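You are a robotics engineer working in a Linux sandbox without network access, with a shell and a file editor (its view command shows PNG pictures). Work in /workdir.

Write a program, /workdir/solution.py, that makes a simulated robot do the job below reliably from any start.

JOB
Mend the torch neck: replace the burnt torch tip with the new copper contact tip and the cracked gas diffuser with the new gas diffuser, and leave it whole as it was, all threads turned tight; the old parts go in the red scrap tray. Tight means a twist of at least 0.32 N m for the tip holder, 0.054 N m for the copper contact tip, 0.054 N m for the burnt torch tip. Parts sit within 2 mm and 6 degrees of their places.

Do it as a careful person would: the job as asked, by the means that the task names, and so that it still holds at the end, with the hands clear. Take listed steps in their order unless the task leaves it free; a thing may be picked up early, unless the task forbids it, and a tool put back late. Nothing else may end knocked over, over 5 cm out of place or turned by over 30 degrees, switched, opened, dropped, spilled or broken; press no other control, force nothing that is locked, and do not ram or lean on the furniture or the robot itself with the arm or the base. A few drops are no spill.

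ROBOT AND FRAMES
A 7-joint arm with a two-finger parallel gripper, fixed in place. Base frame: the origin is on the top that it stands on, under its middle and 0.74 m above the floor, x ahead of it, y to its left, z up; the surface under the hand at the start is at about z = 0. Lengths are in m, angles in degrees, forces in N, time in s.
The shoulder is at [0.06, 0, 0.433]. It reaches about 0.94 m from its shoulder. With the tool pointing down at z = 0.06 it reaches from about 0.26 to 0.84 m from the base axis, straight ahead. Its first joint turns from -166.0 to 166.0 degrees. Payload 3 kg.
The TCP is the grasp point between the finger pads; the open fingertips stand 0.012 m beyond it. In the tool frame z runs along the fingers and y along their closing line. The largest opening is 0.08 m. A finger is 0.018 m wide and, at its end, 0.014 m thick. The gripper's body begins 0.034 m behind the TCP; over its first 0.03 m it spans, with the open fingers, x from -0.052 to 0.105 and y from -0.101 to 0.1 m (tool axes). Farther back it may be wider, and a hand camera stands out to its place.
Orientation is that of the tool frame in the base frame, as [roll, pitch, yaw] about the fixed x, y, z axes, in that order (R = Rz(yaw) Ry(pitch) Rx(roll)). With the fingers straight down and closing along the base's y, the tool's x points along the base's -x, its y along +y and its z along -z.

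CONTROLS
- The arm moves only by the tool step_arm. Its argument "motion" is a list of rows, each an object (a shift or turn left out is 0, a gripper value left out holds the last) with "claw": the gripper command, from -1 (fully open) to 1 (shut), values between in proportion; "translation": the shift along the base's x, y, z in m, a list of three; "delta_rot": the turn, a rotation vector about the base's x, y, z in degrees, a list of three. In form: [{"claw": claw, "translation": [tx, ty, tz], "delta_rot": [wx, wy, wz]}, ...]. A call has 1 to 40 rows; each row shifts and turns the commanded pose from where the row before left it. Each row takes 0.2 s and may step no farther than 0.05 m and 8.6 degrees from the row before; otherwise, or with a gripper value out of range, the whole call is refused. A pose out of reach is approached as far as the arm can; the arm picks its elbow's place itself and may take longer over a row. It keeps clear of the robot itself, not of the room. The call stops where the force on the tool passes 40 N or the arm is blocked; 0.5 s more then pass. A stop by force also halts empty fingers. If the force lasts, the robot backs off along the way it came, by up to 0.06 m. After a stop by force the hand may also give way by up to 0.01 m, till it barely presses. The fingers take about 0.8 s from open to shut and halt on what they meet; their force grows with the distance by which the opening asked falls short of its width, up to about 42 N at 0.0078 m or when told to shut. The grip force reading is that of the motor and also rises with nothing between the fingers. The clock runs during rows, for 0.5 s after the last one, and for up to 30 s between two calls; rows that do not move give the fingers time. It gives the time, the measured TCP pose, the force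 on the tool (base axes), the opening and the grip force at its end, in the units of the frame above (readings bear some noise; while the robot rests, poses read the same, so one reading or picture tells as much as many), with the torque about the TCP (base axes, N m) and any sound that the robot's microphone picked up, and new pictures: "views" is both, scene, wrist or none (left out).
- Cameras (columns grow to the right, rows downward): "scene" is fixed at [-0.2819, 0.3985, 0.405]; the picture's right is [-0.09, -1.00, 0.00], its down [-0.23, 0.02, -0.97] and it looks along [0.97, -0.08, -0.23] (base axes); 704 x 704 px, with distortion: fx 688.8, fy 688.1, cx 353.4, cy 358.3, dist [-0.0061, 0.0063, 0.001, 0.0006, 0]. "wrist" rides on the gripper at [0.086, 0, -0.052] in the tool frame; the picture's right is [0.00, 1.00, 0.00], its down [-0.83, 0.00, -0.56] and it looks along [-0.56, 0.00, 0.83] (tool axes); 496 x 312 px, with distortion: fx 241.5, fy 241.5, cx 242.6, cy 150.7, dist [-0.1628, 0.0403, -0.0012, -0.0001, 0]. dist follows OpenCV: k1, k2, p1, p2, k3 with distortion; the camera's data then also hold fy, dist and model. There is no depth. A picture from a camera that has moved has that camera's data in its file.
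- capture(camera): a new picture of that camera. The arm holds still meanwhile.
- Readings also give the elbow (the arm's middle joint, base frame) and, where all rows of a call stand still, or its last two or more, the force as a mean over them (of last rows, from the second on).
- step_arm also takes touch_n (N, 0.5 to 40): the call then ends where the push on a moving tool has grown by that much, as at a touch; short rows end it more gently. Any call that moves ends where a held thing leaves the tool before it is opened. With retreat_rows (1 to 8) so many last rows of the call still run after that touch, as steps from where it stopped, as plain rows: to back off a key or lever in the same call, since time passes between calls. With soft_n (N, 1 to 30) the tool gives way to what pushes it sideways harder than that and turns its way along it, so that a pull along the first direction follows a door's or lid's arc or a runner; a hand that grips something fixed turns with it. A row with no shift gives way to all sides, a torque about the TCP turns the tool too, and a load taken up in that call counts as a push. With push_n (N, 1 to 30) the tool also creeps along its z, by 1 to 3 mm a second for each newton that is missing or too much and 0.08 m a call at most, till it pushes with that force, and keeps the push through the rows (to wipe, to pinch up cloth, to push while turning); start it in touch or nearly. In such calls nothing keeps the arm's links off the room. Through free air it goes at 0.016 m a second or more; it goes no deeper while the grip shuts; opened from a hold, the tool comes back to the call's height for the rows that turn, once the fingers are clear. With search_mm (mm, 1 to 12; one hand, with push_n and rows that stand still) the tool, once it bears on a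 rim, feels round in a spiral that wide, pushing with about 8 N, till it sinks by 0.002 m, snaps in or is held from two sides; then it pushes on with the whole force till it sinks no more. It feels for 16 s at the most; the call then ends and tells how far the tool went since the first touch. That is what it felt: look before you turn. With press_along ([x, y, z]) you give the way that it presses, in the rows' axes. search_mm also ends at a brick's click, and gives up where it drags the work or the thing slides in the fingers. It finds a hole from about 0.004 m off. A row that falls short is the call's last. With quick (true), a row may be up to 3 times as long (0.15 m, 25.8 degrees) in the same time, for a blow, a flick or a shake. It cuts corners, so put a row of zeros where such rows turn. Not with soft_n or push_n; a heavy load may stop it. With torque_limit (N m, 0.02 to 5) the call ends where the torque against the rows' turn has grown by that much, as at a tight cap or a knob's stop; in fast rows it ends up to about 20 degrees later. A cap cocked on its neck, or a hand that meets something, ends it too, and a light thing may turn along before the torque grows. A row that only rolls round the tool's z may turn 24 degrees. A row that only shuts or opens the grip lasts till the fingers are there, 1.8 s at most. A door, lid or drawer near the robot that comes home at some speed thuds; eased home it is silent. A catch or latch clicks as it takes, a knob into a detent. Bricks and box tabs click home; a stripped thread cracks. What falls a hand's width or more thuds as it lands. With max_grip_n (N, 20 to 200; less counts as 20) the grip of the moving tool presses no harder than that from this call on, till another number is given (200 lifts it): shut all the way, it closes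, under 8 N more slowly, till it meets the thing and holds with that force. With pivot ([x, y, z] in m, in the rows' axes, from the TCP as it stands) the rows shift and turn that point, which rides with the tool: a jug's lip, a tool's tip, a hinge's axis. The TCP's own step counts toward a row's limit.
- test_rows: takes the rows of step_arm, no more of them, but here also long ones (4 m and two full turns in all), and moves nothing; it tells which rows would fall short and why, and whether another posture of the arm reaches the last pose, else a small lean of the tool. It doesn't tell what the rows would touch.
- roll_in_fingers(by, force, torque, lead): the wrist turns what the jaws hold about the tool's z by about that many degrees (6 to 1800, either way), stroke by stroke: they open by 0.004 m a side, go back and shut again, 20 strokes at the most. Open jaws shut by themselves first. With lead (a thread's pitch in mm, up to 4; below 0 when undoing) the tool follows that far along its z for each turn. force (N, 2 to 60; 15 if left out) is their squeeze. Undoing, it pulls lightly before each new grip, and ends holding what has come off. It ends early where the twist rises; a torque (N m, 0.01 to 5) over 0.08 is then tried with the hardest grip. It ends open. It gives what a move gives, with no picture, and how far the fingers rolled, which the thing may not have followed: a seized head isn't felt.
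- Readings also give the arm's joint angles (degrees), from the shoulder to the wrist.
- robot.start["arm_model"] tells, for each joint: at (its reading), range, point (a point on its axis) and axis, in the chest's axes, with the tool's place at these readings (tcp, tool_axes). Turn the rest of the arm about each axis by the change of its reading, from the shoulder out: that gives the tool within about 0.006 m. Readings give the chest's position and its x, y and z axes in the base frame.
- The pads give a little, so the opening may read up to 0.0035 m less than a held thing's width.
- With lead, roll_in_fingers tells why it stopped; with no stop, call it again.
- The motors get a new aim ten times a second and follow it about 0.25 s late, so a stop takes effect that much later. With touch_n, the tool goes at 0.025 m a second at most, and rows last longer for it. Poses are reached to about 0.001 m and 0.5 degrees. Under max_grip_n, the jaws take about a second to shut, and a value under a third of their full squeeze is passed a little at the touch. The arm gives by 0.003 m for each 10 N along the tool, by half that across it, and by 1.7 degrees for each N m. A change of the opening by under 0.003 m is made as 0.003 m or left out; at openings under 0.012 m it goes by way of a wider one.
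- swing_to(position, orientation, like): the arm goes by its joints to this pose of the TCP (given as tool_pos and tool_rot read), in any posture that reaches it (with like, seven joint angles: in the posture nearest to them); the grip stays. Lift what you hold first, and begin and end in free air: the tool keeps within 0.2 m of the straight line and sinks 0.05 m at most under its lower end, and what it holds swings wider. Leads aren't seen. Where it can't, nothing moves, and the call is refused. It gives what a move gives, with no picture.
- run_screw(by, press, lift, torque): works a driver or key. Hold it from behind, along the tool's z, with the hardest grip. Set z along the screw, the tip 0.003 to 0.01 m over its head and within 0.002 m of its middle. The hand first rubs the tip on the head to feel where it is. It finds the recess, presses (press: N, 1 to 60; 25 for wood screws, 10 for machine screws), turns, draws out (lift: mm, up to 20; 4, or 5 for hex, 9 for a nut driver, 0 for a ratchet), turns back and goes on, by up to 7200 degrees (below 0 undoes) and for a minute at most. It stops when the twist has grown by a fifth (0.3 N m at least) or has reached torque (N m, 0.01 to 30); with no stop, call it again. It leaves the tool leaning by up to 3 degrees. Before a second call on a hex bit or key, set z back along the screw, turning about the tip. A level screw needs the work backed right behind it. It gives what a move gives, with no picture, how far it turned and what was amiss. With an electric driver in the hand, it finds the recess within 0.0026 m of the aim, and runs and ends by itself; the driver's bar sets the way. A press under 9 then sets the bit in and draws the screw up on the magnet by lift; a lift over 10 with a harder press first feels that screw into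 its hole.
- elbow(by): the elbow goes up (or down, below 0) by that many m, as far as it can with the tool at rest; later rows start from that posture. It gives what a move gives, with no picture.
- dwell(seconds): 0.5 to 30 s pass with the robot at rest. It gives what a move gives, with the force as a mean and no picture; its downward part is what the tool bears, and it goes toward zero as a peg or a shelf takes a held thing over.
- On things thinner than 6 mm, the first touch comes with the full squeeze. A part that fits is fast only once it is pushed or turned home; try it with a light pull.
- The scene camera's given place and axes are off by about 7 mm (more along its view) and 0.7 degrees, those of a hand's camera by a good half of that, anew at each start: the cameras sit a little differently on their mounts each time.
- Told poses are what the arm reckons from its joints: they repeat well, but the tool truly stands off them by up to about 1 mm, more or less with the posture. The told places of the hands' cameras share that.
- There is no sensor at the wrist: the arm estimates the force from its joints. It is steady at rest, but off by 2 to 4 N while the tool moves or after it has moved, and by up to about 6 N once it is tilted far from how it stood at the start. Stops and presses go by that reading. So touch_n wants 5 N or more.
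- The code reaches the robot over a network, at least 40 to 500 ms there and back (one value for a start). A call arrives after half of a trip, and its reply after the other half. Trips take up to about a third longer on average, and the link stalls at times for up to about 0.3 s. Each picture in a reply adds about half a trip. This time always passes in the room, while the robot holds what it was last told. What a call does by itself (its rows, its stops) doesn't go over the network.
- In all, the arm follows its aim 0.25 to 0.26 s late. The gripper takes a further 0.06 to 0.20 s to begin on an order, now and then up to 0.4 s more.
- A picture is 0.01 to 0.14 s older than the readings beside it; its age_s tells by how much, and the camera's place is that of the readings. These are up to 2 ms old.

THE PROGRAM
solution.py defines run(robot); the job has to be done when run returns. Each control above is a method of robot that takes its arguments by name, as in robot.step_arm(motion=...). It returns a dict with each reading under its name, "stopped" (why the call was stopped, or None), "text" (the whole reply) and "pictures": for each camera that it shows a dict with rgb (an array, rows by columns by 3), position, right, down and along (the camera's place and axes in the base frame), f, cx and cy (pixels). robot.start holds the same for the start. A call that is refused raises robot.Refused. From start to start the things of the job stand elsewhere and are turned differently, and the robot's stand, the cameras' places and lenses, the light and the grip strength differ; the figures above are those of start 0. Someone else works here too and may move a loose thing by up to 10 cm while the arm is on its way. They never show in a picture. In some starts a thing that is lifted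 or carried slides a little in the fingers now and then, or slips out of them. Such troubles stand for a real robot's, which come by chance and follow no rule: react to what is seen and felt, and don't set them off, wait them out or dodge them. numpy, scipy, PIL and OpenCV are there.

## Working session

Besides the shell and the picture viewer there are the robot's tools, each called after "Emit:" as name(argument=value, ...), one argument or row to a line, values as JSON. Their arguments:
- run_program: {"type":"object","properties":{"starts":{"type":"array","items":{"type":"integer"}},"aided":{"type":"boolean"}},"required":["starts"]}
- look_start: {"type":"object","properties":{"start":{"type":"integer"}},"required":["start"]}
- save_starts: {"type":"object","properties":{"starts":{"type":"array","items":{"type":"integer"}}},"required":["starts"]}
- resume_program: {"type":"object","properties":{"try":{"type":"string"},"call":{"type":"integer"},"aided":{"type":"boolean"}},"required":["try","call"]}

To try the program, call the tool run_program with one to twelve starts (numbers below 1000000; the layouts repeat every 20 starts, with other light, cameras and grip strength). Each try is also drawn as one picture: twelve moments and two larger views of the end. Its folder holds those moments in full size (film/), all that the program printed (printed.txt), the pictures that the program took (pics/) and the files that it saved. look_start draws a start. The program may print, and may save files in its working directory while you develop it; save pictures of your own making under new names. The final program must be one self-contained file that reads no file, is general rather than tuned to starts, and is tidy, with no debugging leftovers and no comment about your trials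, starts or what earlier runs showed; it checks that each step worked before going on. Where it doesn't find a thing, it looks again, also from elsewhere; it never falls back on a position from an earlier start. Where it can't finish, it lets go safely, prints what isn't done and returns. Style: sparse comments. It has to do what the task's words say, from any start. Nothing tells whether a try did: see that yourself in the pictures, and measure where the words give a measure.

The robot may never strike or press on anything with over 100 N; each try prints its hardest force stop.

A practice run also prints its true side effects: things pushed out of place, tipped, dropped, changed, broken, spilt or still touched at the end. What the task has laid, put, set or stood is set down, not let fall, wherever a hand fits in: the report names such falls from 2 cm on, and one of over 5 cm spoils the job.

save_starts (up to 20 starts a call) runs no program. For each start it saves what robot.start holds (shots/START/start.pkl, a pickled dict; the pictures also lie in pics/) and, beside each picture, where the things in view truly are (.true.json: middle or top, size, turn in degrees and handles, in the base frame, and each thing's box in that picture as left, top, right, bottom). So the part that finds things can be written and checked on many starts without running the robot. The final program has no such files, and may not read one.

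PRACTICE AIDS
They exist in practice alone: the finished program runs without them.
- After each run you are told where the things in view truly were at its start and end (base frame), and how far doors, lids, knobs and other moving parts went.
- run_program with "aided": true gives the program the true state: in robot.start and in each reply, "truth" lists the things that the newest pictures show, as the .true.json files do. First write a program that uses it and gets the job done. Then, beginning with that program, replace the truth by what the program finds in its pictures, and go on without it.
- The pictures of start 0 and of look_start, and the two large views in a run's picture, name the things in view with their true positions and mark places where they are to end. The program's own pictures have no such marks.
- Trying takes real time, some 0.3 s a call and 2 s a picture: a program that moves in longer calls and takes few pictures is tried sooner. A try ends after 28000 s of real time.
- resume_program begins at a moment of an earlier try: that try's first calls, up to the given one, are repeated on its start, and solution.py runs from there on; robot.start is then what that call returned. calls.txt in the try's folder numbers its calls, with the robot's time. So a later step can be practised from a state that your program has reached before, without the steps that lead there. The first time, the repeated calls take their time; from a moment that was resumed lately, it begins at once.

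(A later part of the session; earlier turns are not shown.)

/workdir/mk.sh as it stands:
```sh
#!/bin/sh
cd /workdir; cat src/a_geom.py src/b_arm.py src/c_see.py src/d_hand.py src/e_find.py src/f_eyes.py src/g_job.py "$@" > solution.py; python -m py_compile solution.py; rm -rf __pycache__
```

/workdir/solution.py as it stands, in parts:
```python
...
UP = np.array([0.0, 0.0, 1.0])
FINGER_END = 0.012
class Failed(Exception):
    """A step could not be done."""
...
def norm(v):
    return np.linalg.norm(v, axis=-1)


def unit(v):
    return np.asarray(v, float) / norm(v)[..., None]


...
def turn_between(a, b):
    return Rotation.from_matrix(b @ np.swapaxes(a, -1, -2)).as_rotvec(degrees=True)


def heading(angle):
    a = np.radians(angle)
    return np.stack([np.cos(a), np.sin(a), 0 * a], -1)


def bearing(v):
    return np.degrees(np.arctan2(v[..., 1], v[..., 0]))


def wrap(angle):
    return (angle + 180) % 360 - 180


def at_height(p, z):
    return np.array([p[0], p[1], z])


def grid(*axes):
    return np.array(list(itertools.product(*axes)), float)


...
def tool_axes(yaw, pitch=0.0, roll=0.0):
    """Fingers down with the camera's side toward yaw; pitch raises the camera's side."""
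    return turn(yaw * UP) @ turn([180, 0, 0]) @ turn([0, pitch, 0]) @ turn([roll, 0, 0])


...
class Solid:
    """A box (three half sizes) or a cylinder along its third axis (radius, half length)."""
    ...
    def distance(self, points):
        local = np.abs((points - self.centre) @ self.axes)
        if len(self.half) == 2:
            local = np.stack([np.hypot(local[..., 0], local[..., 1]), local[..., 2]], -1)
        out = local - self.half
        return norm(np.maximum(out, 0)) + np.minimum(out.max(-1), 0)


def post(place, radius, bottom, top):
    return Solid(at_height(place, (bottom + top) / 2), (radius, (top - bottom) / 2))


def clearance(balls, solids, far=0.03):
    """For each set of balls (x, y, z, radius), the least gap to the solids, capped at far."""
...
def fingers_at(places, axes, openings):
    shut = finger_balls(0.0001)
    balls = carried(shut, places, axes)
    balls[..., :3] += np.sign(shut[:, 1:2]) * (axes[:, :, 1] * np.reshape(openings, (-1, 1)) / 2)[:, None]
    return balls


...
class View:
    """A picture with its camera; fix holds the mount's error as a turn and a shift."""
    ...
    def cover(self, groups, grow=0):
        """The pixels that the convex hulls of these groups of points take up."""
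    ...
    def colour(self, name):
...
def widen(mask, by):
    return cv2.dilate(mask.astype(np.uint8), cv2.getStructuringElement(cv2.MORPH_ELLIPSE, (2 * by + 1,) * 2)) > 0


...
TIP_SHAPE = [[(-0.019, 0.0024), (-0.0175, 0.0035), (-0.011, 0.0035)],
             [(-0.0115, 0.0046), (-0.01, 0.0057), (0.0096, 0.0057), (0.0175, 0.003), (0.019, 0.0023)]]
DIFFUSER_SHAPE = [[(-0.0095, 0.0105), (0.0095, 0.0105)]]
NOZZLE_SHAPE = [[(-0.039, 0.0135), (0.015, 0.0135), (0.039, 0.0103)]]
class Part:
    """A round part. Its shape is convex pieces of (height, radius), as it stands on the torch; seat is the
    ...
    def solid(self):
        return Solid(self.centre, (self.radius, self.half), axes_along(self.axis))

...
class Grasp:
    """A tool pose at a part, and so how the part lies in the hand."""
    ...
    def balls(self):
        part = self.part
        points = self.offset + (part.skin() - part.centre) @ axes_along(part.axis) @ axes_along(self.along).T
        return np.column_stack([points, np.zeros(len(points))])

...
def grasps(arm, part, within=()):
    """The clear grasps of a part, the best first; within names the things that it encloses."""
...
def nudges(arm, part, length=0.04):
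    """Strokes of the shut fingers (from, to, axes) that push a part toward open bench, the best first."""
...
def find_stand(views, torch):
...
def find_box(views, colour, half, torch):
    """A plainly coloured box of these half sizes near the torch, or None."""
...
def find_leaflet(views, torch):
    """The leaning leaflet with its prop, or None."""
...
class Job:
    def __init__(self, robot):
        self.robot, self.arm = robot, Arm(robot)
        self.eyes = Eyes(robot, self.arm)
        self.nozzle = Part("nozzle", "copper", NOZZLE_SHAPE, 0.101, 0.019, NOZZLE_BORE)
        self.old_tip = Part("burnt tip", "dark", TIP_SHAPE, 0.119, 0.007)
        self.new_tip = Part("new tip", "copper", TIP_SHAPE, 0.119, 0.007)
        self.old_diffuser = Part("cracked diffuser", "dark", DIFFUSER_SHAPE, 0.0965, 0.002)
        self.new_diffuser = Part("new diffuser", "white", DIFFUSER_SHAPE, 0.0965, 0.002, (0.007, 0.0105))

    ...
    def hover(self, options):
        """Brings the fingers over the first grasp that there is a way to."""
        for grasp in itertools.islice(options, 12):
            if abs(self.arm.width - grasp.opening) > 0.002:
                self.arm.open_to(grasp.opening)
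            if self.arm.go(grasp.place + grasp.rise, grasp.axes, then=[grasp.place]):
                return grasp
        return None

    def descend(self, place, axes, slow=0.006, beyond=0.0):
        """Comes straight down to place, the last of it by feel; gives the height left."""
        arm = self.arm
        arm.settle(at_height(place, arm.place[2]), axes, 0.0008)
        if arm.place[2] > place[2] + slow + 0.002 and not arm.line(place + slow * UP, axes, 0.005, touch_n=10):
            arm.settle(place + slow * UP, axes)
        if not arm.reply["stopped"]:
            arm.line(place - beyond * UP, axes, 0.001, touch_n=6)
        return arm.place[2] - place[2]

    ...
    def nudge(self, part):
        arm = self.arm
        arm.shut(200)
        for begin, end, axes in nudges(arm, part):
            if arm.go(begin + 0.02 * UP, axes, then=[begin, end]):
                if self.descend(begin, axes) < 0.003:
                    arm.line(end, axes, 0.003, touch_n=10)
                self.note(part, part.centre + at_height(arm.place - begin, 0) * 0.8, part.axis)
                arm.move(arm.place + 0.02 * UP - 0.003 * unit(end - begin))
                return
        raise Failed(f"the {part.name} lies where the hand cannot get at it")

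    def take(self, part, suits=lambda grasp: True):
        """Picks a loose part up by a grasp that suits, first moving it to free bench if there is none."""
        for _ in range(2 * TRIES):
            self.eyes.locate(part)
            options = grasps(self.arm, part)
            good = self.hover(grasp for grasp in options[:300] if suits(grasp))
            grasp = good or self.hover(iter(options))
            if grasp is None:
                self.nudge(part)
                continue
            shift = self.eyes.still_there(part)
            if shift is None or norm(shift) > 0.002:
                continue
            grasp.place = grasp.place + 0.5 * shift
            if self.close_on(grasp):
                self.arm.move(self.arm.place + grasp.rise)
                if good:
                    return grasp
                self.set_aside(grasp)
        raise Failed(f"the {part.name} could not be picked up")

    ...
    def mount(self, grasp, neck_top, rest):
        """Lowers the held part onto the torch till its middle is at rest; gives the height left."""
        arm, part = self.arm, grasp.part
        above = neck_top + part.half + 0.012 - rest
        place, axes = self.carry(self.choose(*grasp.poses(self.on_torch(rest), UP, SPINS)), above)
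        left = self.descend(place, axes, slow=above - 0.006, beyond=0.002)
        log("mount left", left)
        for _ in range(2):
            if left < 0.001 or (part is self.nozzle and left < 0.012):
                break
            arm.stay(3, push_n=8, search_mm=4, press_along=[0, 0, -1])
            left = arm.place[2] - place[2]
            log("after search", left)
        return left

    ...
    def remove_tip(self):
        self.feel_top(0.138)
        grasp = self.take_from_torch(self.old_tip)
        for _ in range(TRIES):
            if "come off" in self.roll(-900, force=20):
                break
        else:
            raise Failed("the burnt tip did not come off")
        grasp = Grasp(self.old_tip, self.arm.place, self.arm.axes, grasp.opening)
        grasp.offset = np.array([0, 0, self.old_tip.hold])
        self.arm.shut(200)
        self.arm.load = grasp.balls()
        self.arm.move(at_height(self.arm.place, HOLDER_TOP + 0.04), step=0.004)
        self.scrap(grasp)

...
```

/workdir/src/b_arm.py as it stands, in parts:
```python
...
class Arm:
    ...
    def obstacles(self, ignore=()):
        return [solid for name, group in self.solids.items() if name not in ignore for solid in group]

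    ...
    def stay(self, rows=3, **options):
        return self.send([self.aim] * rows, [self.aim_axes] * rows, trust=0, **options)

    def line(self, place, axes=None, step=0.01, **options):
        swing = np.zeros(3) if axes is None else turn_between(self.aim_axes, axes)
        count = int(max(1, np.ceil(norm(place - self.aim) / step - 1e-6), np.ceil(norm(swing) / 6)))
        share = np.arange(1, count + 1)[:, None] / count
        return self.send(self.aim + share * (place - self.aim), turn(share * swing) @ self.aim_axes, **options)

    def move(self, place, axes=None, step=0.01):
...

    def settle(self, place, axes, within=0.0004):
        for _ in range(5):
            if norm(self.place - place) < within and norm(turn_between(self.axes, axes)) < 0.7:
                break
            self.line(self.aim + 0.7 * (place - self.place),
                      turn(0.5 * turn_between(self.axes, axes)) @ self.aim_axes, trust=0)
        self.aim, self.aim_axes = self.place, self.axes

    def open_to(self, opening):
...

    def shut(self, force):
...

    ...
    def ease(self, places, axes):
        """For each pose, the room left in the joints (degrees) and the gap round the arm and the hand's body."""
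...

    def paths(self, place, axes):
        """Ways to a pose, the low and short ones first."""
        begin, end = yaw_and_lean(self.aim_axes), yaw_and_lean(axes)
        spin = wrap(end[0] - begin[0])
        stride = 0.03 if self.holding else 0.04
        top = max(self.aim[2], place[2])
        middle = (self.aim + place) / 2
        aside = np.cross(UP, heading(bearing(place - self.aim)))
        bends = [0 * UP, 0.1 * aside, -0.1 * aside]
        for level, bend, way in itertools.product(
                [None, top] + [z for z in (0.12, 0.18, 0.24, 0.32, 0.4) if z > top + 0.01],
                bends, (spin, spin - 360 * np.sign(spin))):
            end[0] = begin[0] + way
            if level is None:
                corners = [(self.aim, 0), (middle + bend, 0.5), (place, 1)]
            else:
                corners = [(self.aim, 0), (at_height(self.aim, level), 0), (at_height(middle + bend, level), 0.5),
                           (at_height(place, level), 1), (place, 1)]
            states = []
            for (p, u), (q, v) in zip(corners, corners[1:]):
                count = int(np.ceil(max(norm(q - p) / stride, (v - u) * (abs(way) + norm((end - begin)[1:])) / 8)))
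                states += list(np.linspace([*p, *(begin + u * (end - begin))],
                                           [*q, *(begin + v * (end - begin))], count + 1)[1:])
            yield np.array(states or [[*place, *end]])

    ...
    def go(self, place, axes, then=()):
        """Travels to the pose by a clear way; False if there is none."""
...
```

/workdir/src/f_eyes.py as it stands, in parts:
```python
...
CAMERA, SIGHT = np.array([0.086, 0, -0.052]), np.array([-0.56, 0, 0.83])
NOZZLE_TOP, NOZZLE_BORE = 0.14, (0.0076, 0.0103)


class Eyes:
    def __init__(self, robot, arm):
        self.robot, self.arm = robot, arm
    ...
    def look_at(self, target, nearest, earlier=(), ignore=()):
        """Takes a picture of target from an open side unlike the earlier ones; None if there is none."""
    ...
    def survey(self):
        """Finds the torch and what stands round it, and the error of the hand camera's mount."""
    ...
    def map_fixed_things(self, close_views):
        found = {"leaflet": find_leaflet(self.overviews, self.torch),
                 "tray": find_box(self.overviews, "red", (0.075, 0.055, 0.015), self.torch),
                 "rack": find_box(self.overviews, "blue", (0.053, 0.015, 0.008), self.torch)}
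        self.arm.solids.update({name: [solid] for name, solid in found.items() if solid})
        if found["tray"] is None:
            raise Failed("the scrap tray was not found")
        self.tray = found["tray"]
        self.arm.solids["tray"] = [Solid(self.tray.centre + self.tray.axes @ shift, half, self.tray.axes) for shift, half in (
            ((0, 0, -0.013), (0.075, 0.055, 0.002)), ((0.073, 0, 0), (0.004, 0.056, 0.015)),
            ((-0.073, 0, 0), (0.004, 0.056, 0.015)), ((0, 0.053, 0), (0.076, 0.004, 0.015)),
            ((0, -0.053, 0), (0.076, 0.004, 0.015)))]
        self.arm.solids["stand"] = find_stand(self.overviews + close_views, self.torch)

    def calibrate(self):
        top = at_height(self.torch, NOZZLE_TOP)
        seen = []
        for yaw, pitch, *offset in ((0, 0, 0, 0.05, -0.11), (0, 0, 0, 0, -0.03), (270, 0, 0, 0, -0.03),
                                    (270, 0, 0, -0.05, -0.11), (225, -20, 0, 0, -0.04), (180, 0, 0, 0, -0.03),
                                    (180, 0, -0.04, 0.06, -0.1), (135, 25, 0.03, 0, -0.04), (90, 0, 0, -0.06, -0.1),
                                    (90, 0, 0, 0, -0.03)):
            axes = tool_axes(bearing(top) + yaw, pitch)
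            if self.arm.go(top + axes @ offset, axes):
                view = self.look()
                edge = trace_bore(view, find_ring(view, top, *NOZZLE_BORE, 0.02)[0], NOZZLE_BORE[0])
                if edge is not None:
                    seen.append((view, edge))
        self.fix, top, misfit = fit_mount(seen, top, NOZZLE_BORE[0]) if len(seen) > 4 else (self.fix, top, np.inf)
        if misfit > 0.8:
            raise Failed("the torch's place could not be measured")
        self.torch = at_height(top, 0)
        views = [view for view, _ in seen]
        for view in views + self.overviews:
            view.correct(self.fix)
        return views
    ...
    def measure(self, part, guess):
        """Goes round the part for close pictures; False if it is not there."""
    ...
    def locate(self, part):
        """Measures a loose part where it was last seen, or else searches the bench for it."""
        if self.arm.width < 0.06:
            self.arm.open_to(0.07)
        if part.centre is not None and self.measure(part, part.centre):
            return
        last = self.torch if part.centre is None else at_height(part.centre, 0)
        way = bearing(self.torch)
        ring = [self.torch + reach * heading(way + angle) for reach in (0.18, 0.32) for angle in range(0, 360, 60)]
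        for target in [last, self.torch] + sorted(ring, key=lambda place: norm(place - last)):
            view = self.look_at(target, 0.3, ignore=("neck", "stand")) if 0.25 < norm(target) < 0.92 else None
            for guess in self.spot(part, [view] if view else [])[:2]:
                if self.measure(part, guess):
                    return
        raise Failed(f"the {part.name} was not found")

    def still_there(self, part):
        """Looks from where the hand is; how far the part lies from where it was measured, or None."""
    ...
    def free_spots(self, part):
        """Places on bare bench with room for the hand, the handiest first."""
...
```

```bash
cd /workdir && cp -r src src_v1 && python3 - <<'E'
import re
p='src/b_arm.py'; s=open(p).read()
s=s.replace("""[None, top] + [z for z in (0.12, 0.18, 0.24, 0.32, 0.4) if z > top + 0.01],""","""[None, top, top + 0.012] + [z for z in (0.09, 0.13, 0.17, 0.24, 0.32, 0.4) if z > top + 0.02],""")
s=s.replace("def settle(self, place, axes, within=0.0004):\n        for _ in range(5):","def settle(self, place, axes, within):\n        for _ in range(4):")
open(p,'w').write(s)
p='src/f_eyes.py'; s=open(p).read()
s=s.replace('''        found = {"leaflet": find_leaflet(self.overviews, self.torch),
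                 "tray": find_box(self.overviews, "red", (0.075, 0.055, 0.015), self.torch),
                 "rack": find_box(self.overviews, "blue", (0.053, 0.015, 0.008), self.torch)}
        self.arm.solids.update({name: [solid] for name, solid in found.items() if solid})
        if found["tray"] is None:
            raise Failed("the scrap tray was not found")
        self.tray = found["tray"]
        self.arm.solids["tray"] = [Solid(self.tray.centre + self.tray.axes @ shift, half, self.tray.axes) for shift, half in (
            ((0, 0, -0.013), (0.075, 0.055, 0.002)), ((0.073, 0, 0), (0.004, 0.056, 0.015)),
            ((-0.073, 0, 0), (0.004, 0.056, 0.015)), ((0, 0.053, 0), (0.076, 0.004, 0.015)),
            ((0, -0.053, 0), (0.076, 0.004, 0.015)))]
        self.arm.solids["stand"] = find_stand(self.overviews + close_views, self.torch)
''','''        found = {"leaflet": find_leaflet(self.overviews, self.torch),
                 "rack": find_box(self.overviews, "blue", (0.053, 0.015, 0.008), self.torch)}
        self.arm.solids.update({name: [solid] for name, solid in found.items() if solid})
        self.arm.solids["stand"] = find_stand(self.overviews + close_views, self.torch)
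        self.map_tray(self.overviews)

    def map_tray(self, views):
        tray = find_box(views, "red", (0.075, 0.055, 0.015), self.torch)
        if tray:
            self.tray = tray
            self.arm.solids["tray"] = [Solid(tray.centre + tray.axes @ shift, half, tray.axes)
                                       for shift, half in TRAY_SIDES]
        return tray is not None

    def locate_tray(self):
        for target in self.search_places(self.tray.centre if self.tray else self.torch):
            view = self.look_at(target, 0.3, ignore=("neck", "stand", "tray"))
            if view and self.map_tray([view]) and self.shows_tray(view):
                return
        raise Failed("the scrap tray was not found")

    def shows_tray(self, view):
        free = ~view.fingers(12)
        expected, red = view.cover([self.tray.corners]) & free, view.colour("red") & free
        log("tray", expected.sum(), (red & expected).sum() / max(1, expected.sum()), (red & ~widen(expected, 8)).sum() / max(1, expected.sum()))
        return (red & expected).sum() > 0.7 * expected.sum() and (red & ~widen(expected, 8)).sum() < 0.08 * expected.sum()

    def search_places(self, last):
        ring = [self.torch + reach * heading(bearing(self.torch) + angle)
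                for reach in (0.18, 0.32) for angle in range(0, 360, 60)]
        places = [at_height(last, 0)] + sorted([self.torch] + ring, key=lambda place: norm(place - last))
        return [place for place in places if 0.25 < norm(place) < 0.92]
''')
s=s.replace('''        last = self.torch if part.centre is None else at_height(part.centre, 0)
        way = bearing(self.torch)
        ring = [self.torch + reach * heading(way + angle) for reach in (0.18, 0.32) for angle in range(0, 360, 60)]
        for target in [last, self.torch] + sorted(ring, key=lambda place: norm(place - last)):
            view = self.look_at(target, 0.3, ignore=("neck", "stand")) if 0.25 < norm(target) < 0.92 else None
            for guess in self.spot(part, [view] if view else [])[:2]:
''','''        for target in self.search_places(self.torch if part.centre is None else part.centre):
            view = self.look_at(target, 0.3, ignore=("neck", "stand"))
            for guess in self.spot(part, [view] if view else [])[:2]:
''')
s=s.replace('''        if part.centre is not None and self.measure(part, part.centre):
            return
''','''        if part.name in self.arm.solids and self.measure(part, part.centre):
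            return
''')
s=s.replace('''NOZZLE_TOP, NOZZLE_BORE = 0.14, (0.0076, 0.0103)
''','''NOZZLE_TOP, NOZZLE_BORE = 0.14, (0.0076, 0.0103)
TRAY_SIDES = [((0, 0, -0.013), (0.075, 0.055, 0.002)),
              ((0.073, 0, 0), (0.004, 0.056, 0.015)), ((-0.073, 0, 0), (0.004, 0.056, 0.015)),
              ((0, 0.053, 0), (0.076, 0.004, 0.015)), ((0, -0.053, 0), (0.076, 0.004, 0.015))]
''')
open(p,'w').write(s)
E
cat > src/g_job.py <<'E'


# ---------------------------------------------------------------- handling

HOLDER_TOP, TIP_TOP, TIP_IN_MOUTH, TRAY_FLOOR = 0.108, 0.138, 0.124, 0.004
PITCH = 1.25
SPINS = np.arange(0, 360, 10)
TRIES = 5


class Job:
    def __init__(self, robot):
        self.robot, self.arm = robot, Arm(robot)
        self.eyes = Eyes(robot, self.arm)
        self.nozzle = Part("nozzle", "copper", NOZZLE_SHAPE, 0.101, 0.019, NOZZLE_BORE)
        self.old_tip = Part("burnt tip", "dark", TIP_SHAPE, 0.119, 0.007)
        self.new_tip = Part("new tip", "copper", TIP_SHAPE, 0.119, 0.007)
        self.old_diffuser = Part("cracked diffuser", "dark", DIFFUSER_SHAPE, 0.0965, 0.004)
        self.new_diffuser = Part("new diffuser", "white", DIFFUSER_SHAPE, 0.0965, 0.004, (0.007, 0.0105))
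        self.holder = Part("tip holder", "brass", [[(-0.0045, 0.0085), (0.0045, 0.0085)]], 0.0825, 0.009)
        self.grasp = None

    def on_torch(self, height):
        return at_height(self.eyes.torch, height)

    def note(self, part, centre, axis=UP):
        part.centre, part.axis = centre, axis
        self.arm.solids[part.name] = [part.solid()]

    def at_torch(self, part):
        return part.centre is not None and norm((part.centre - self.eyes.torch)[:2]) < 0.012

    def in_tray(self, part):
        return part.name in self.arm.solids and self.eyes.tray.distance(at_height(part.centre, 0.015)) < -0.004

    def hover(self, options):
        """Brings the fingers over the first grasp that there is a way to."""
        for grasp in itertools.islice(options, 12):
            if abs(self.arm.width - grasp.opening) > 0.002:
                self.arm.open_to(grasp.opening)
            if self.arm.go(grasp.place + grasp.rise, grasp.axes, then=[grasp.place]):
                return grasp
        return None

    def descend(self, place, axes, slow=0.006, beyond=0.0, within=0.0005):
        """Comes straight down to place, the last of it by feel; gives the height left."""
        arm = self.arm
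        arm.settle(at_height(place, arm.place[2]), axes, max(within, 0.0012))
        if arm.place[2] > place[2] + slow + 0.002 and arm.line(place + slow * UP, axes, 0.005, touch_n=10):
            return arm.place[2] - place[2]
        arm.settle(place + slow * UP, axes, within)
        arm.line(place - beyond * UP, axes, 0.001, touch_n=6)
        return arm.place[2] - place[2]

    def close_on(self, grasp):
        arm, part = self.arm, grasp.part
        if self.descend(grasp.place, grasp.axes) < 0.002:
            width = arm.shut(200)
            if -0.004 < width - 2 * part.radius < (0.003 if grasp.square else 0.07):
                self.hold(grasp)
                return True
        self.let_go(grasp)
        return False

    def hold(self, grasp):
        self.arm.solids.pop(grasp.part.name, None)
        self.arm.load, self.grasp = grasp.balls(), grasp

    def let_go(self, grasp):
        self.arm.open_to(grasp.opening)
        self.arm.move(self.arm.place + grasp.rise)

    def choose(self, places, axes, costs=0.0, opening=None):
        """Of these poses, those that the arm takes with ease and where the fingers can open, the best first."""
        room, gaps = self.arm.ease(places, axes)
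        if opening:
            fingers = fingers_at(places + 0.01 * UP, axes, opening)
            gaps = np.minimum(gaps, clearance(fingers, self.arm.obstacles(("bench",))))
        costs = (costs + 30 / np.maximum(room, 1) + 0.03 / np.maximum(gaps, 0.001)
                 + norm(turn_between(self.arm.axes, axes)) / 150)
        return [(places[i], axes[i]) for i in np.argsort(costs) if room[i] > 5 and gaps[i] > 0.005]

    def carry(self, poses, above):
        for place, axes in poses[:15]:
            if self.arm.go(place + above * UP, axes, then=[place]):
                return place, axes
        raise Failed("there was no clear way for the hand")

    def put_down(self, grasp, place, axes):
        self.descend(place, axes, slow=0.012, beyond=0.01, within=0.002)
        self.note(grasp.part, self.arm.place + axes @ grasp.offset, axes @ grasp.along)
        self.let_go(grasp)

    def resting(self, grasp, spot):
        """The tool poses that set the held part on a spot the way it stood or lay."""
        part = grasp.part
        if part.upright:
            return grasp.poses(spot + part.half * UP, part.axis, SPINS)
        return grasp.poses(spot + part.radius * UP, unit(part.axis * [1, 1, 0]), SPINS)

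    def set_aside(self, grasp):
        poses = []
        for spot in self.eyes.free_spots(grasp.part)[:40:4]:
            places, axes = self.resting(grasp, spot)
            poses += self.choose(places, axes, np.abs(wrap(bearing(axes[:, :, 0]) - bearing(-spot))) / 30)[:3]
        self.put_down(grasp, *self.carry(poses, 0.035))

    def nudge(self, part):
        arm = self.arm
        arm.shut(200)
        for begin, end, axes in nudges(arm, part):
            if arm.go(begin + 0.02 * UP, axes, then=[begin, end]):
                if self.descend(begin, axes) < 0.003:
                    arm.line(end, axes, 0.003, touch_n=10)
                self.note(part, part.centre + at_height(arm.place - begin, 0) * 0.8, part.axis)
                arm.move(arm.place + 0.02 * UP - 0.003 * unit(end - begin))
                return
        raise Failed(f"the {part.name} lies where the hand cannot get at it")

    def take(self, part, suits=lambda grasp: True, found=False):
        """Picks a loose part up by a grasp that suits, first moving it to free bench if there is none."""
        for _ in range(2 * TRIES):
            if not found:
                self.eyes.locate(part)
            found = False
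            options = grasps(self.arm, part)
            good = self.hover(grasp for grasp in options[:300] if suits(grasp))
            grasp = good or self.hover(iter(options))
            if grasp is None:
                self.nudge(part)
                continue
            shift = self.eyes.still_there(part)
            if shift is None or norm(shift) > 0.002:
                continue
            grasp.place = grasp.place + 0.5 * shift
            if self.close_on(grasp):
                self.arm.move(self.arm.place + grasp.rise)
                if good:
                    return grasp
                self.set_aside(grasp)
        raise Failed(f"the {part.name} could not be picked up")

    def grip_on_torch(self, part):
        """Shuts the fingers on a part that sits on the torch; None if it is not there."""
        on_neck = [other.name for other in (self.old_tip, self.new_tip, self.old_diffuser, self.new_diffuser)
                   if self.at_torch(other)]
        grasp = self.hover(grasp for grasp in grasps(self.arm, part, ("neck", *on_neck)) if grasp.along[2] < -0.999)
        if grasp is None:
            raise Failed(f"the hand cannot get at the {part.name} on the torch")
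        return grasp if self.close_on(grasp) else None

    def lift_off(self, grasp):
        clear = TIP_TOP if grasp.part is self.nozzle else HOLDER_TOP
        self.arm.line(self.arm.place + 0.012 * UP, step=0.002)
        self.arm.move(self.on_torch(clear + grasp.part.half + 0.014) - grasp.axes @ grasp.offset, step=0.006)

    def take_off(self, part):
        """Lifts a part off the torch; None if it is not there."""
        grasp = self.grip_on_torch(part) if self.at_torch(part) else None
        if grasp:
            self.lift_off(grasp)
        elif self.at_torch(part):
            del self.arm.solids[part.name]
            part.centre = None
        return grasp

    def persist(self, step, part):
        """Does a step with a part, beginning again whenever the part slips from the fingers."""
        for _ in range(TRIES):
            try:
                return step(part)
            except Dropped:
                log("DROPPED", part.name)
                part.centre = self.arm.place + self.arm.axes @ self.grasp.offset
                if self.at_torch(part):
                    self.note(part, self.on_torch(part.seat + 0.003))
                self.arm.move(self.arm.place + 0.04 * UP)
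                self.robot.dwell(seconds=3)
        raise Failed(f"the {part.name} kept slipping from the fingers")

    def scrap(self, part):
        grasp = self.take_off(part)
        if grasp is None:
            self.eyes.locate(part)
            if self.in_tray(part):
                return
            grasp = self.take(part, found=True)
        self.bring_to_tray(grasp)

    def bring_to_tray(self, grasp):
        for attempt in range(TRIES):
            if attempt or self.eyes.tray is None:
                self.eyes.locate_tray()
            tray, poses = self.eyes.tray, []
            spots = at_height(tray.centre, TRAY_FLOOR) + grid((-0.03, 0.03, 0), (0, -0.02, 0.02), [0]) @ tray.axes.T
            for spot in spots:
                if clearance(np.array([[*spot, 0.035]]), self.arm.obstacles(("bench", "tray"))) > 0:
                    poses += self.choose(*self.resting(grasp, spot), opening=grasp.opening)[:3]
            place, axes = self.carry(poses, 0.045)
            if self.eyes.shows_tray(self.eyes.look()):
                return self.put_down(grasp, place, axes)
        raise Failed("the scrap tray was not where it was seen")

    def mount(self, grasp, neck_top, rest):
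        """Lowers the held part onto the torch till its middle is at rest; gives the height left."""
        arm, part = self.arm, grasp.part
        self.eyes.look()
        above = neck_top + part.half + 0.012 - rest
        place, axes = self.carry(self.choose(*grasp.poses(self.on_torch(rest), UP, SPINS)), above)
        self.eyes.look()
        left = self.descend(place, axes, slow=above - 0.004, beyond=0.003, within=0.0004)
        log("mount left", left)
        for _ in range(2):
            if left < 0.001 or (part is self.nozzle and left < 0.018):
                break
            arm.stay(3, push_n=8, search_mm=4, press_along=[0, 0, -1])
            left = arm.place[2] - place[2]
            log("after search", left)
        self.eyes.look()
        return left

    def mountable(self, grasp):
        part = grasp.part
        return (grasp.square and part.end_known
                and len(self.choose(*grasp.poses(self.on_torch(part.seat + 0.005), UP, SPINS))) > 2)

    def feel_top(self, height, expect=0.0, press=()):
        """Touches the top of the torch with shut fingers; gives how far above height it is."""
        arm = self.arm
        arm.shut(200)
        top = self.on_torch(height + FINGER_END)
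        axes = np.array([tool_axes(yaw) for yaw in SPINS])
        place, axes = self.carry(self.choose(np.tile(top, (len(axes), 1)), axes), 0.02 + expect)
        left = self.descend(place, axes, slow=0.01 + expect, beyond=0.006, within=0.001)
        for force in press:
            arm.stay(8, push_n=force)
        arm.move(place + (0.02 + expect) * UP)
        log("felt", height, left)
        return left

    def roll(self, by, **options):
        self.arm.load = np.zeros((0, 4))
        reply = self.robot.roll_in_fingers(by=by, **options)
        return self.arm.read(reply, 1)["stopped"] or ""

    # The steps

    def prepare(self):
        self.eyes.survey()
        torch = self.eyes.torch
        self.arm.solids["neck"] = [post(torch, 0.011, 0.04, 0.078), post(torch, 0.0098, 0.078, 0.087),
                                   post(torch, 0.007, 0.087, HOLDER_TOP)]
        for part in (self.nozzle, self.old_tip, self.old_diffuser):
            self.note(part, self.on_torch(part.seat))
        for part in (self.new_tip, self.new_diffuser):
            for guess in self.eyes.spot(part, self.eyes.overviews)[:1]:
                self.note(part, guess)

    def remove_nozzle(self, part):
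        grasp = self.take_off(part)
        if grasp:
            self.set_aside(grasp)
        else:
            self.eyes.locate(part)

    def unscrew_tip(self, part):
        grasp = self.grip_on_torch(part)
        if grasp is None:
            raise Failed("the burnt tip could not be gripped")
        if not any("come off" in self.roll(-900, force=20, lead=-PITCH) for _ in range(TRIES)):
            raise Failed("the burnt tip did not come off")
        part.centre = self.arm.place - part.hold * UP
        grasp = Grasp(part, self.arm.place, self.arm.axes, grasp.opening)
        self.arm.shut(200)
        self.hold(grasp)
        self.lift_off(grasp)
        self.bring_to_tray(grasp)

    def remove_tip(self, part):
        if self.grasp.part is part:
            self.scrap(part)
        else:
            self.unscrew_tip(part)

    def check_holder(self, part):
        part.centre = self.on_torch(part.seat)
        grasp = self.grip_on_torch(part)
        log("holder", grasp)
        if grasp:
            self.roll(120, force=40, torque=0.4)
            self.let_go(grasp)

    def fit_diffuser(self, part):
        grasp = self.take_off(part) or self.take(part, self.mountable)
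        self.mount(grasp, HOLDER_TOP, part.seat)
        self.let_go(grasp)
        self.note(part, self.on_torch(part.seat))
        self.feel_top(HOLDER_TOP)

    def fit_tip(self, part):
        grasp = self.take_off(part) or self.take(part, self.mountable)
        self.mount(grasp, HOLDER_TOP, TIP_IN_MOUTH)
        self.let_go(grasp)
        self.note(part, self.on_torch(TIP_IN_MOUTH))
        grasp = self.grip_on_torch(part)
        for _ in range(TRIES):
            if "twist" in self.roll(900, force=15, torque=0.1, lead=PITCH):
                break
        self.let_go(grasp)
        self.note(part, self.on_torch(part.seat))
        self.feel_top(TIP_TOP)

    def fit_nozzle(self, part):
        grasp = self.take_off(part) or self.take(part, self.mountable)
        left = self.mount(grasp, TIP_TOP, part.seat)
        self.let_go(grasp)
        self.note(part, self.on_torch(part.seat + max(left, 0)))
        self.feel_top(NOZZLE_TOP, max(left, 0), (10, 20, 30))
        self.feel_top(NOZZLE_TOP)

    def steps(self):
        return [(self.remove_nozzle, self.nozzle), (self.remove_tip, self.old_tip), (self.scrap, self.old_diffuser),
                (self.check_holder, self.holder), (self.fit_diffuser, self.new_diffuser), (self.fit_tip, self.new_tip),
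                (self.fit_nozzle, self.nozzle)]


def run(robot):
    job = Job(robot)
    job.prepare()
    for step, part in job.steps():
        log("=====", step.__name__)
        job.persist(step, part)
    job.arm.move(job.arm.place + 0.08 * UP, step=0.03)
E
cat > src/dbg.py <<'E'


import pickle, time, builtins, sys
_log=open('log.txt','w',buffering=1)
def log(*a):
    with np.printoptions(precision=4,suppress=True): builtins.print(*[round(x,4) if isinstance(x,float) else x for x in a],file=_log)
_SHORT={'copper contact tip':'TIP','new gas diffuser':'DIF','copper torch nozzle':'NOZ','burnt torch tip':'otip','cracked gas diffuser':'odif'}
_PART={'new tip':'copper contact tip','new diffuser':'new gas diffuser','nozzle':'copper torch nozzle','burnt tip':'burnt torch tip','cracked diffuser':'cracked gas diffuser'}
_last={}; _job=[None]; _calls=[0]
def tr(r):
    j=_job[0]
    for t in r.get('truth',[]):
        s='%s yaw %s tilt %s'%(t.get('centre'),t.get('yaw'),t.get('tilt'))
        if _last.get(t['name'])!=s and 'centre' in t:
            _last[t['name']]=s
            if j and j.arm.holding and j.grasp and _PART.get(j.grasp.part.name)==t['name'] and 'tool_rot' in r:
                R=Rotation.from_euler('xyz',r['tool_rot'],degrees=True).as_matrix()
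                s+=' inhand err %s'%np.round(1000*((np.array(t['centre'])-r['tool_pos'])@R-j.grasp.offset),1)
            log('     TRUE',_SHORT.get(t['name'],t['name']),s)
_read=Arm.read
def read(self,r,trust):
    skip=("joints allow a turn about the tool's z of",'mean force','t','tool_pos','tool_rot','wrist_force','torque','width','grip_force','joint angles','elbow','chest position','chest axes','stops so far')
    extra=[l.replace('the force on the tool changed by as much as was asked','TOUCH').split('; the commanded pose')[0][:260] for l in r['text'].split('\n') if l.split(':')[0] not in skip]
    f=sys._getframe(1); names=[]
    while f and len(names)<7 and f.f_code.co_name!='persist': names.append(f.f_code.co_name); f=f.f_back
    log('  .%d'%_calls[0],'>'.join(n for n in names[::-1] if n not in('send','line','<genexpr>','new','stay'))[-26:],'t',r['t'],r['tool_pos'],[round(a) for a in r['tool_rot']],'F',r['wrist_force'],'w',r['width'],*extra)
    tr(r)
    return _read(self,r,trust)
Arm.read=read
_n=[0]
def look(self):
    r=self.robot.capture(camera="wrist"); tr(r); _n[0]+=1; log('  look',_n[0],[round(q) for q in self.arm.joints])
    g=_job[0].grasp if self.arm.holding else None
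    pickle.dump((r['pictures']['wrist'],self.fix,(self.arm.place,self.arm.axes,self.arm.width),r.get('truth'),self.eyes_state(),g and (g.part.name,g.offset,g.along)),open('look%03d.pkl'%_n[0],'wb'))
    return View(r["pictures"]["wrist"], self.fix, (self.arm.place, self.arm.axes, self.arm.width))
Eyes.look=look
Eyes.eyes_state=lambda self:(self.torch,{k:[(s.centre,s.half,s.axes) for s in g] for k,g in self.arm.solids.items()})
def _wrap(cls,name,show):
    old=getattr(cls,name)
    def new(self,*a,**k):
        t0=time.time(); r=old(self,*a,**k)
        with np.printoptions(precision=4,suppress=True): log(' >',name,show(self,a,r),'%.1fs'%(time.time()-t0))
        return r
    setattr(cls,name,new)
_wrap(Eyes,'measure',lambda s,a,r:'%s %s %s %s end %s'%(a[0].name,r,a[0].centre,a[0].axis,a[0].end_known))
_wrap(Eyes,'still_there',lambda s,a,r:str(r))
_wrap(Eyes,'survey',lambda s,a,r:'%s %s'%(s.torch,s.fix))
_wrap(Job,'hover',lambda s,a,r:r and '%s off %s along %s open %.3f'%(r.part.name,r.offset,r.along,r.opening))
class _Robot:
    def __init__(s,r): s._r=r
    def __getattr__(s,k):
        v=getattr(s._r,k)
        if k in('start','Refused'): return v
        def call(*a,**kw):
            _calls[0]+=1
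            return v(*a,**kw)
        return call
_init=Job.__init__
def _jinit(self,robot): _init(self,_Robot(robot)); _job[0]=self
Job.__init__=_jinit
E
./mk.sh src/dbg.py && python3 -c "import ast;ast.parse(open('solution.py').read())"
```

```text
(no output)
```

Emit:
run_program(
  starts=[2,0],
  aided=true,
)

```text
start 2: the program crashed; ended at 628 s after 219 calls; force stops 0; side effects: none; picture: runs/014_start2/film.png
truly, at the start (base frame, m): new gas diffuser middle [0.43, 0.607, 0.01], turned -55.0 degrees; copper contact tip middle [0.502, 0.455, 0.006], turned 14.0 degrees; copper torch nozzle middle [0.353, 0.495, 0.101], turned 45.0 degrees; burnt torch tip middle [0.353, 0.495, 0.119], turned 45.0 degrees; scrap top [0.212, 0.339, 0.004], turned 45.0 degrees; red scrap tray middle [0.212, 0.339, 0.015], turned 45.0 degrees; torch leaflet middle [0.113, 0.694, 0.133], turned 49.0 degrees
truly, at the end (base frame, m): neck insulator middle [0.353, 0.495, 0.07], turned 45.0 degrees; new gas diffuser middle [0.353, 0.495, 0.097], turned -70.0 degrees; copper torch nozzle middle [0.358, 0.481, 0.147], turned 10.0 degrees; burnt torch tip middle [0.191, 0.318, 0.023], turned 76.0 degrees; cracked gas diffuser middle [0.233, 0.361, 0.014], turned 69.0 degrees; scrap top [0.212, 0.34, 0.004], turned 45.0 degrees; red scrap tray middle [0.212, 0.34, 0.015], turned 45.0 degrees; torch leaflet middle [0.113, 0.694, 0.133], turned 49.0 degrees
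Traceback (most recent call last):
  File "solution.py", line 1449, in run
    job.persist(step, part)
    ~~~~~~~~~~~^^^^^^^^^^^^
  File "solution.py", line 1288, in persist
    return step(part)
  File "solution.py", line 1435, in fit_nozzle
    self.feel_top(NOZZLE_TOP, max(left, 0), (10, 20, 30))
    ~~~~~~~~~~~~~^^^^^^^^^^^^^^^^^^^^^^^^^^^^^^^^^^^^^^^^
  File "solution.py", line 1350, in feel_top
    place, axes = self.carry(self.choose(np.tile(top, (len(axes), 1)), axes), 0.02 + expect)
                  ~~~~~~~~~~^^^^^^^^^^^^^^^^^^^^^^^^^^^^^^^^^^^^^^^^^^^^^^^^^^^^^^^^^^^^^^^^
  File "solution.py", line 1202, in carry
    if self.arm.go(place + above * UP, axes, then=[place]):
       ~~~~~~~~~~~^^^^^^^^^^^^^^^^^^^^^^^^^^^^^^^^^^^^^^^^
  File "solution.py", line 369, in go
    raise Failed(f"the arm was held up on its way ({stopped or 'it fell short'})")
<run_path>.Failed: the arm was held up on its way (stopped in row 14: the held thing left the tool; the commanded pose is now the measured one)

start 0: the program crashed; ended at 564 s after 209 calls; force stops 0; side effects: none; picture: runs/014_start0/film.png
truly, at the start (base frame, m): new gas diffuser middle [0.492, 0.162, 0.01], turned -93.0 degrees; copper contact tip middle [0.448, 0.183, 0.006], turned -113.0 degrees; copper torch nozzle middle [0.495, 0.283, 0.101], turned -135.0 degrees; burnt torch tip middle [0.495, 0.283, 0.119], turned -135.0 degrees; scrap top [0.636, 0.438, 0.004], turned -135.0 degrees; torch leaflet middle [0.616, 0.027, 0.133], turned -144.0 degrees
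truly, at the end (base frame, m): copper contact tip middle [0.495, 0.283, 0.119], turned -9.0 degrees; copper torch nozzle middle [0.495, 0.283, 0.102], turned -45.0 degrees; burnt torch tip middle [0.615, 0.419, 0.023], turned -168.0 degrees; cracked gas diffuser middle [0.659, 0.462, 0.014], turned -136.0 degrees; scrap top [0.637, 0.438, 0.004], turned -135.0 degrees; red scrap tray middle [0.637, 0.438, 0.015], turned -135.0 degrees; torch leaflet middle [0.616, 0.027, 0.133], turned -144.0 degrees
Traceback (most recent call last):
  File "solution.py", line 1449, in run
    job.persist(step, part)
    ~~~~~~~~~~~^^^^^^^^^^^^
  File "solution.py", line 1288, in persist
    return step(part)
  File "solution.py", line 1435, in fit_nozzle
    self.feel_top(NOZZLE_TOP, max(left, 0), (10, 20, 30))
    ~~~~~~~~~~~~~^^^^^^^^^^^^^^^^^^^^^^^^^^^^^^^^^^^^^^^^
  File "solution.py", line 1354, in feel_top
    arm.move(place + (0.02 + expect) * UP)
    ~~~~~~~~^^^^^^^^^^^^^^^^^^^^^^^^^^^^^^
  File "solution.py", line 274, in move
    raise Failed(f"the hand did not get where it was sent ({stopped or 'it fell short'})")
<run_path>.Failed: the hand did not get where it was sent (it fell short)
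```

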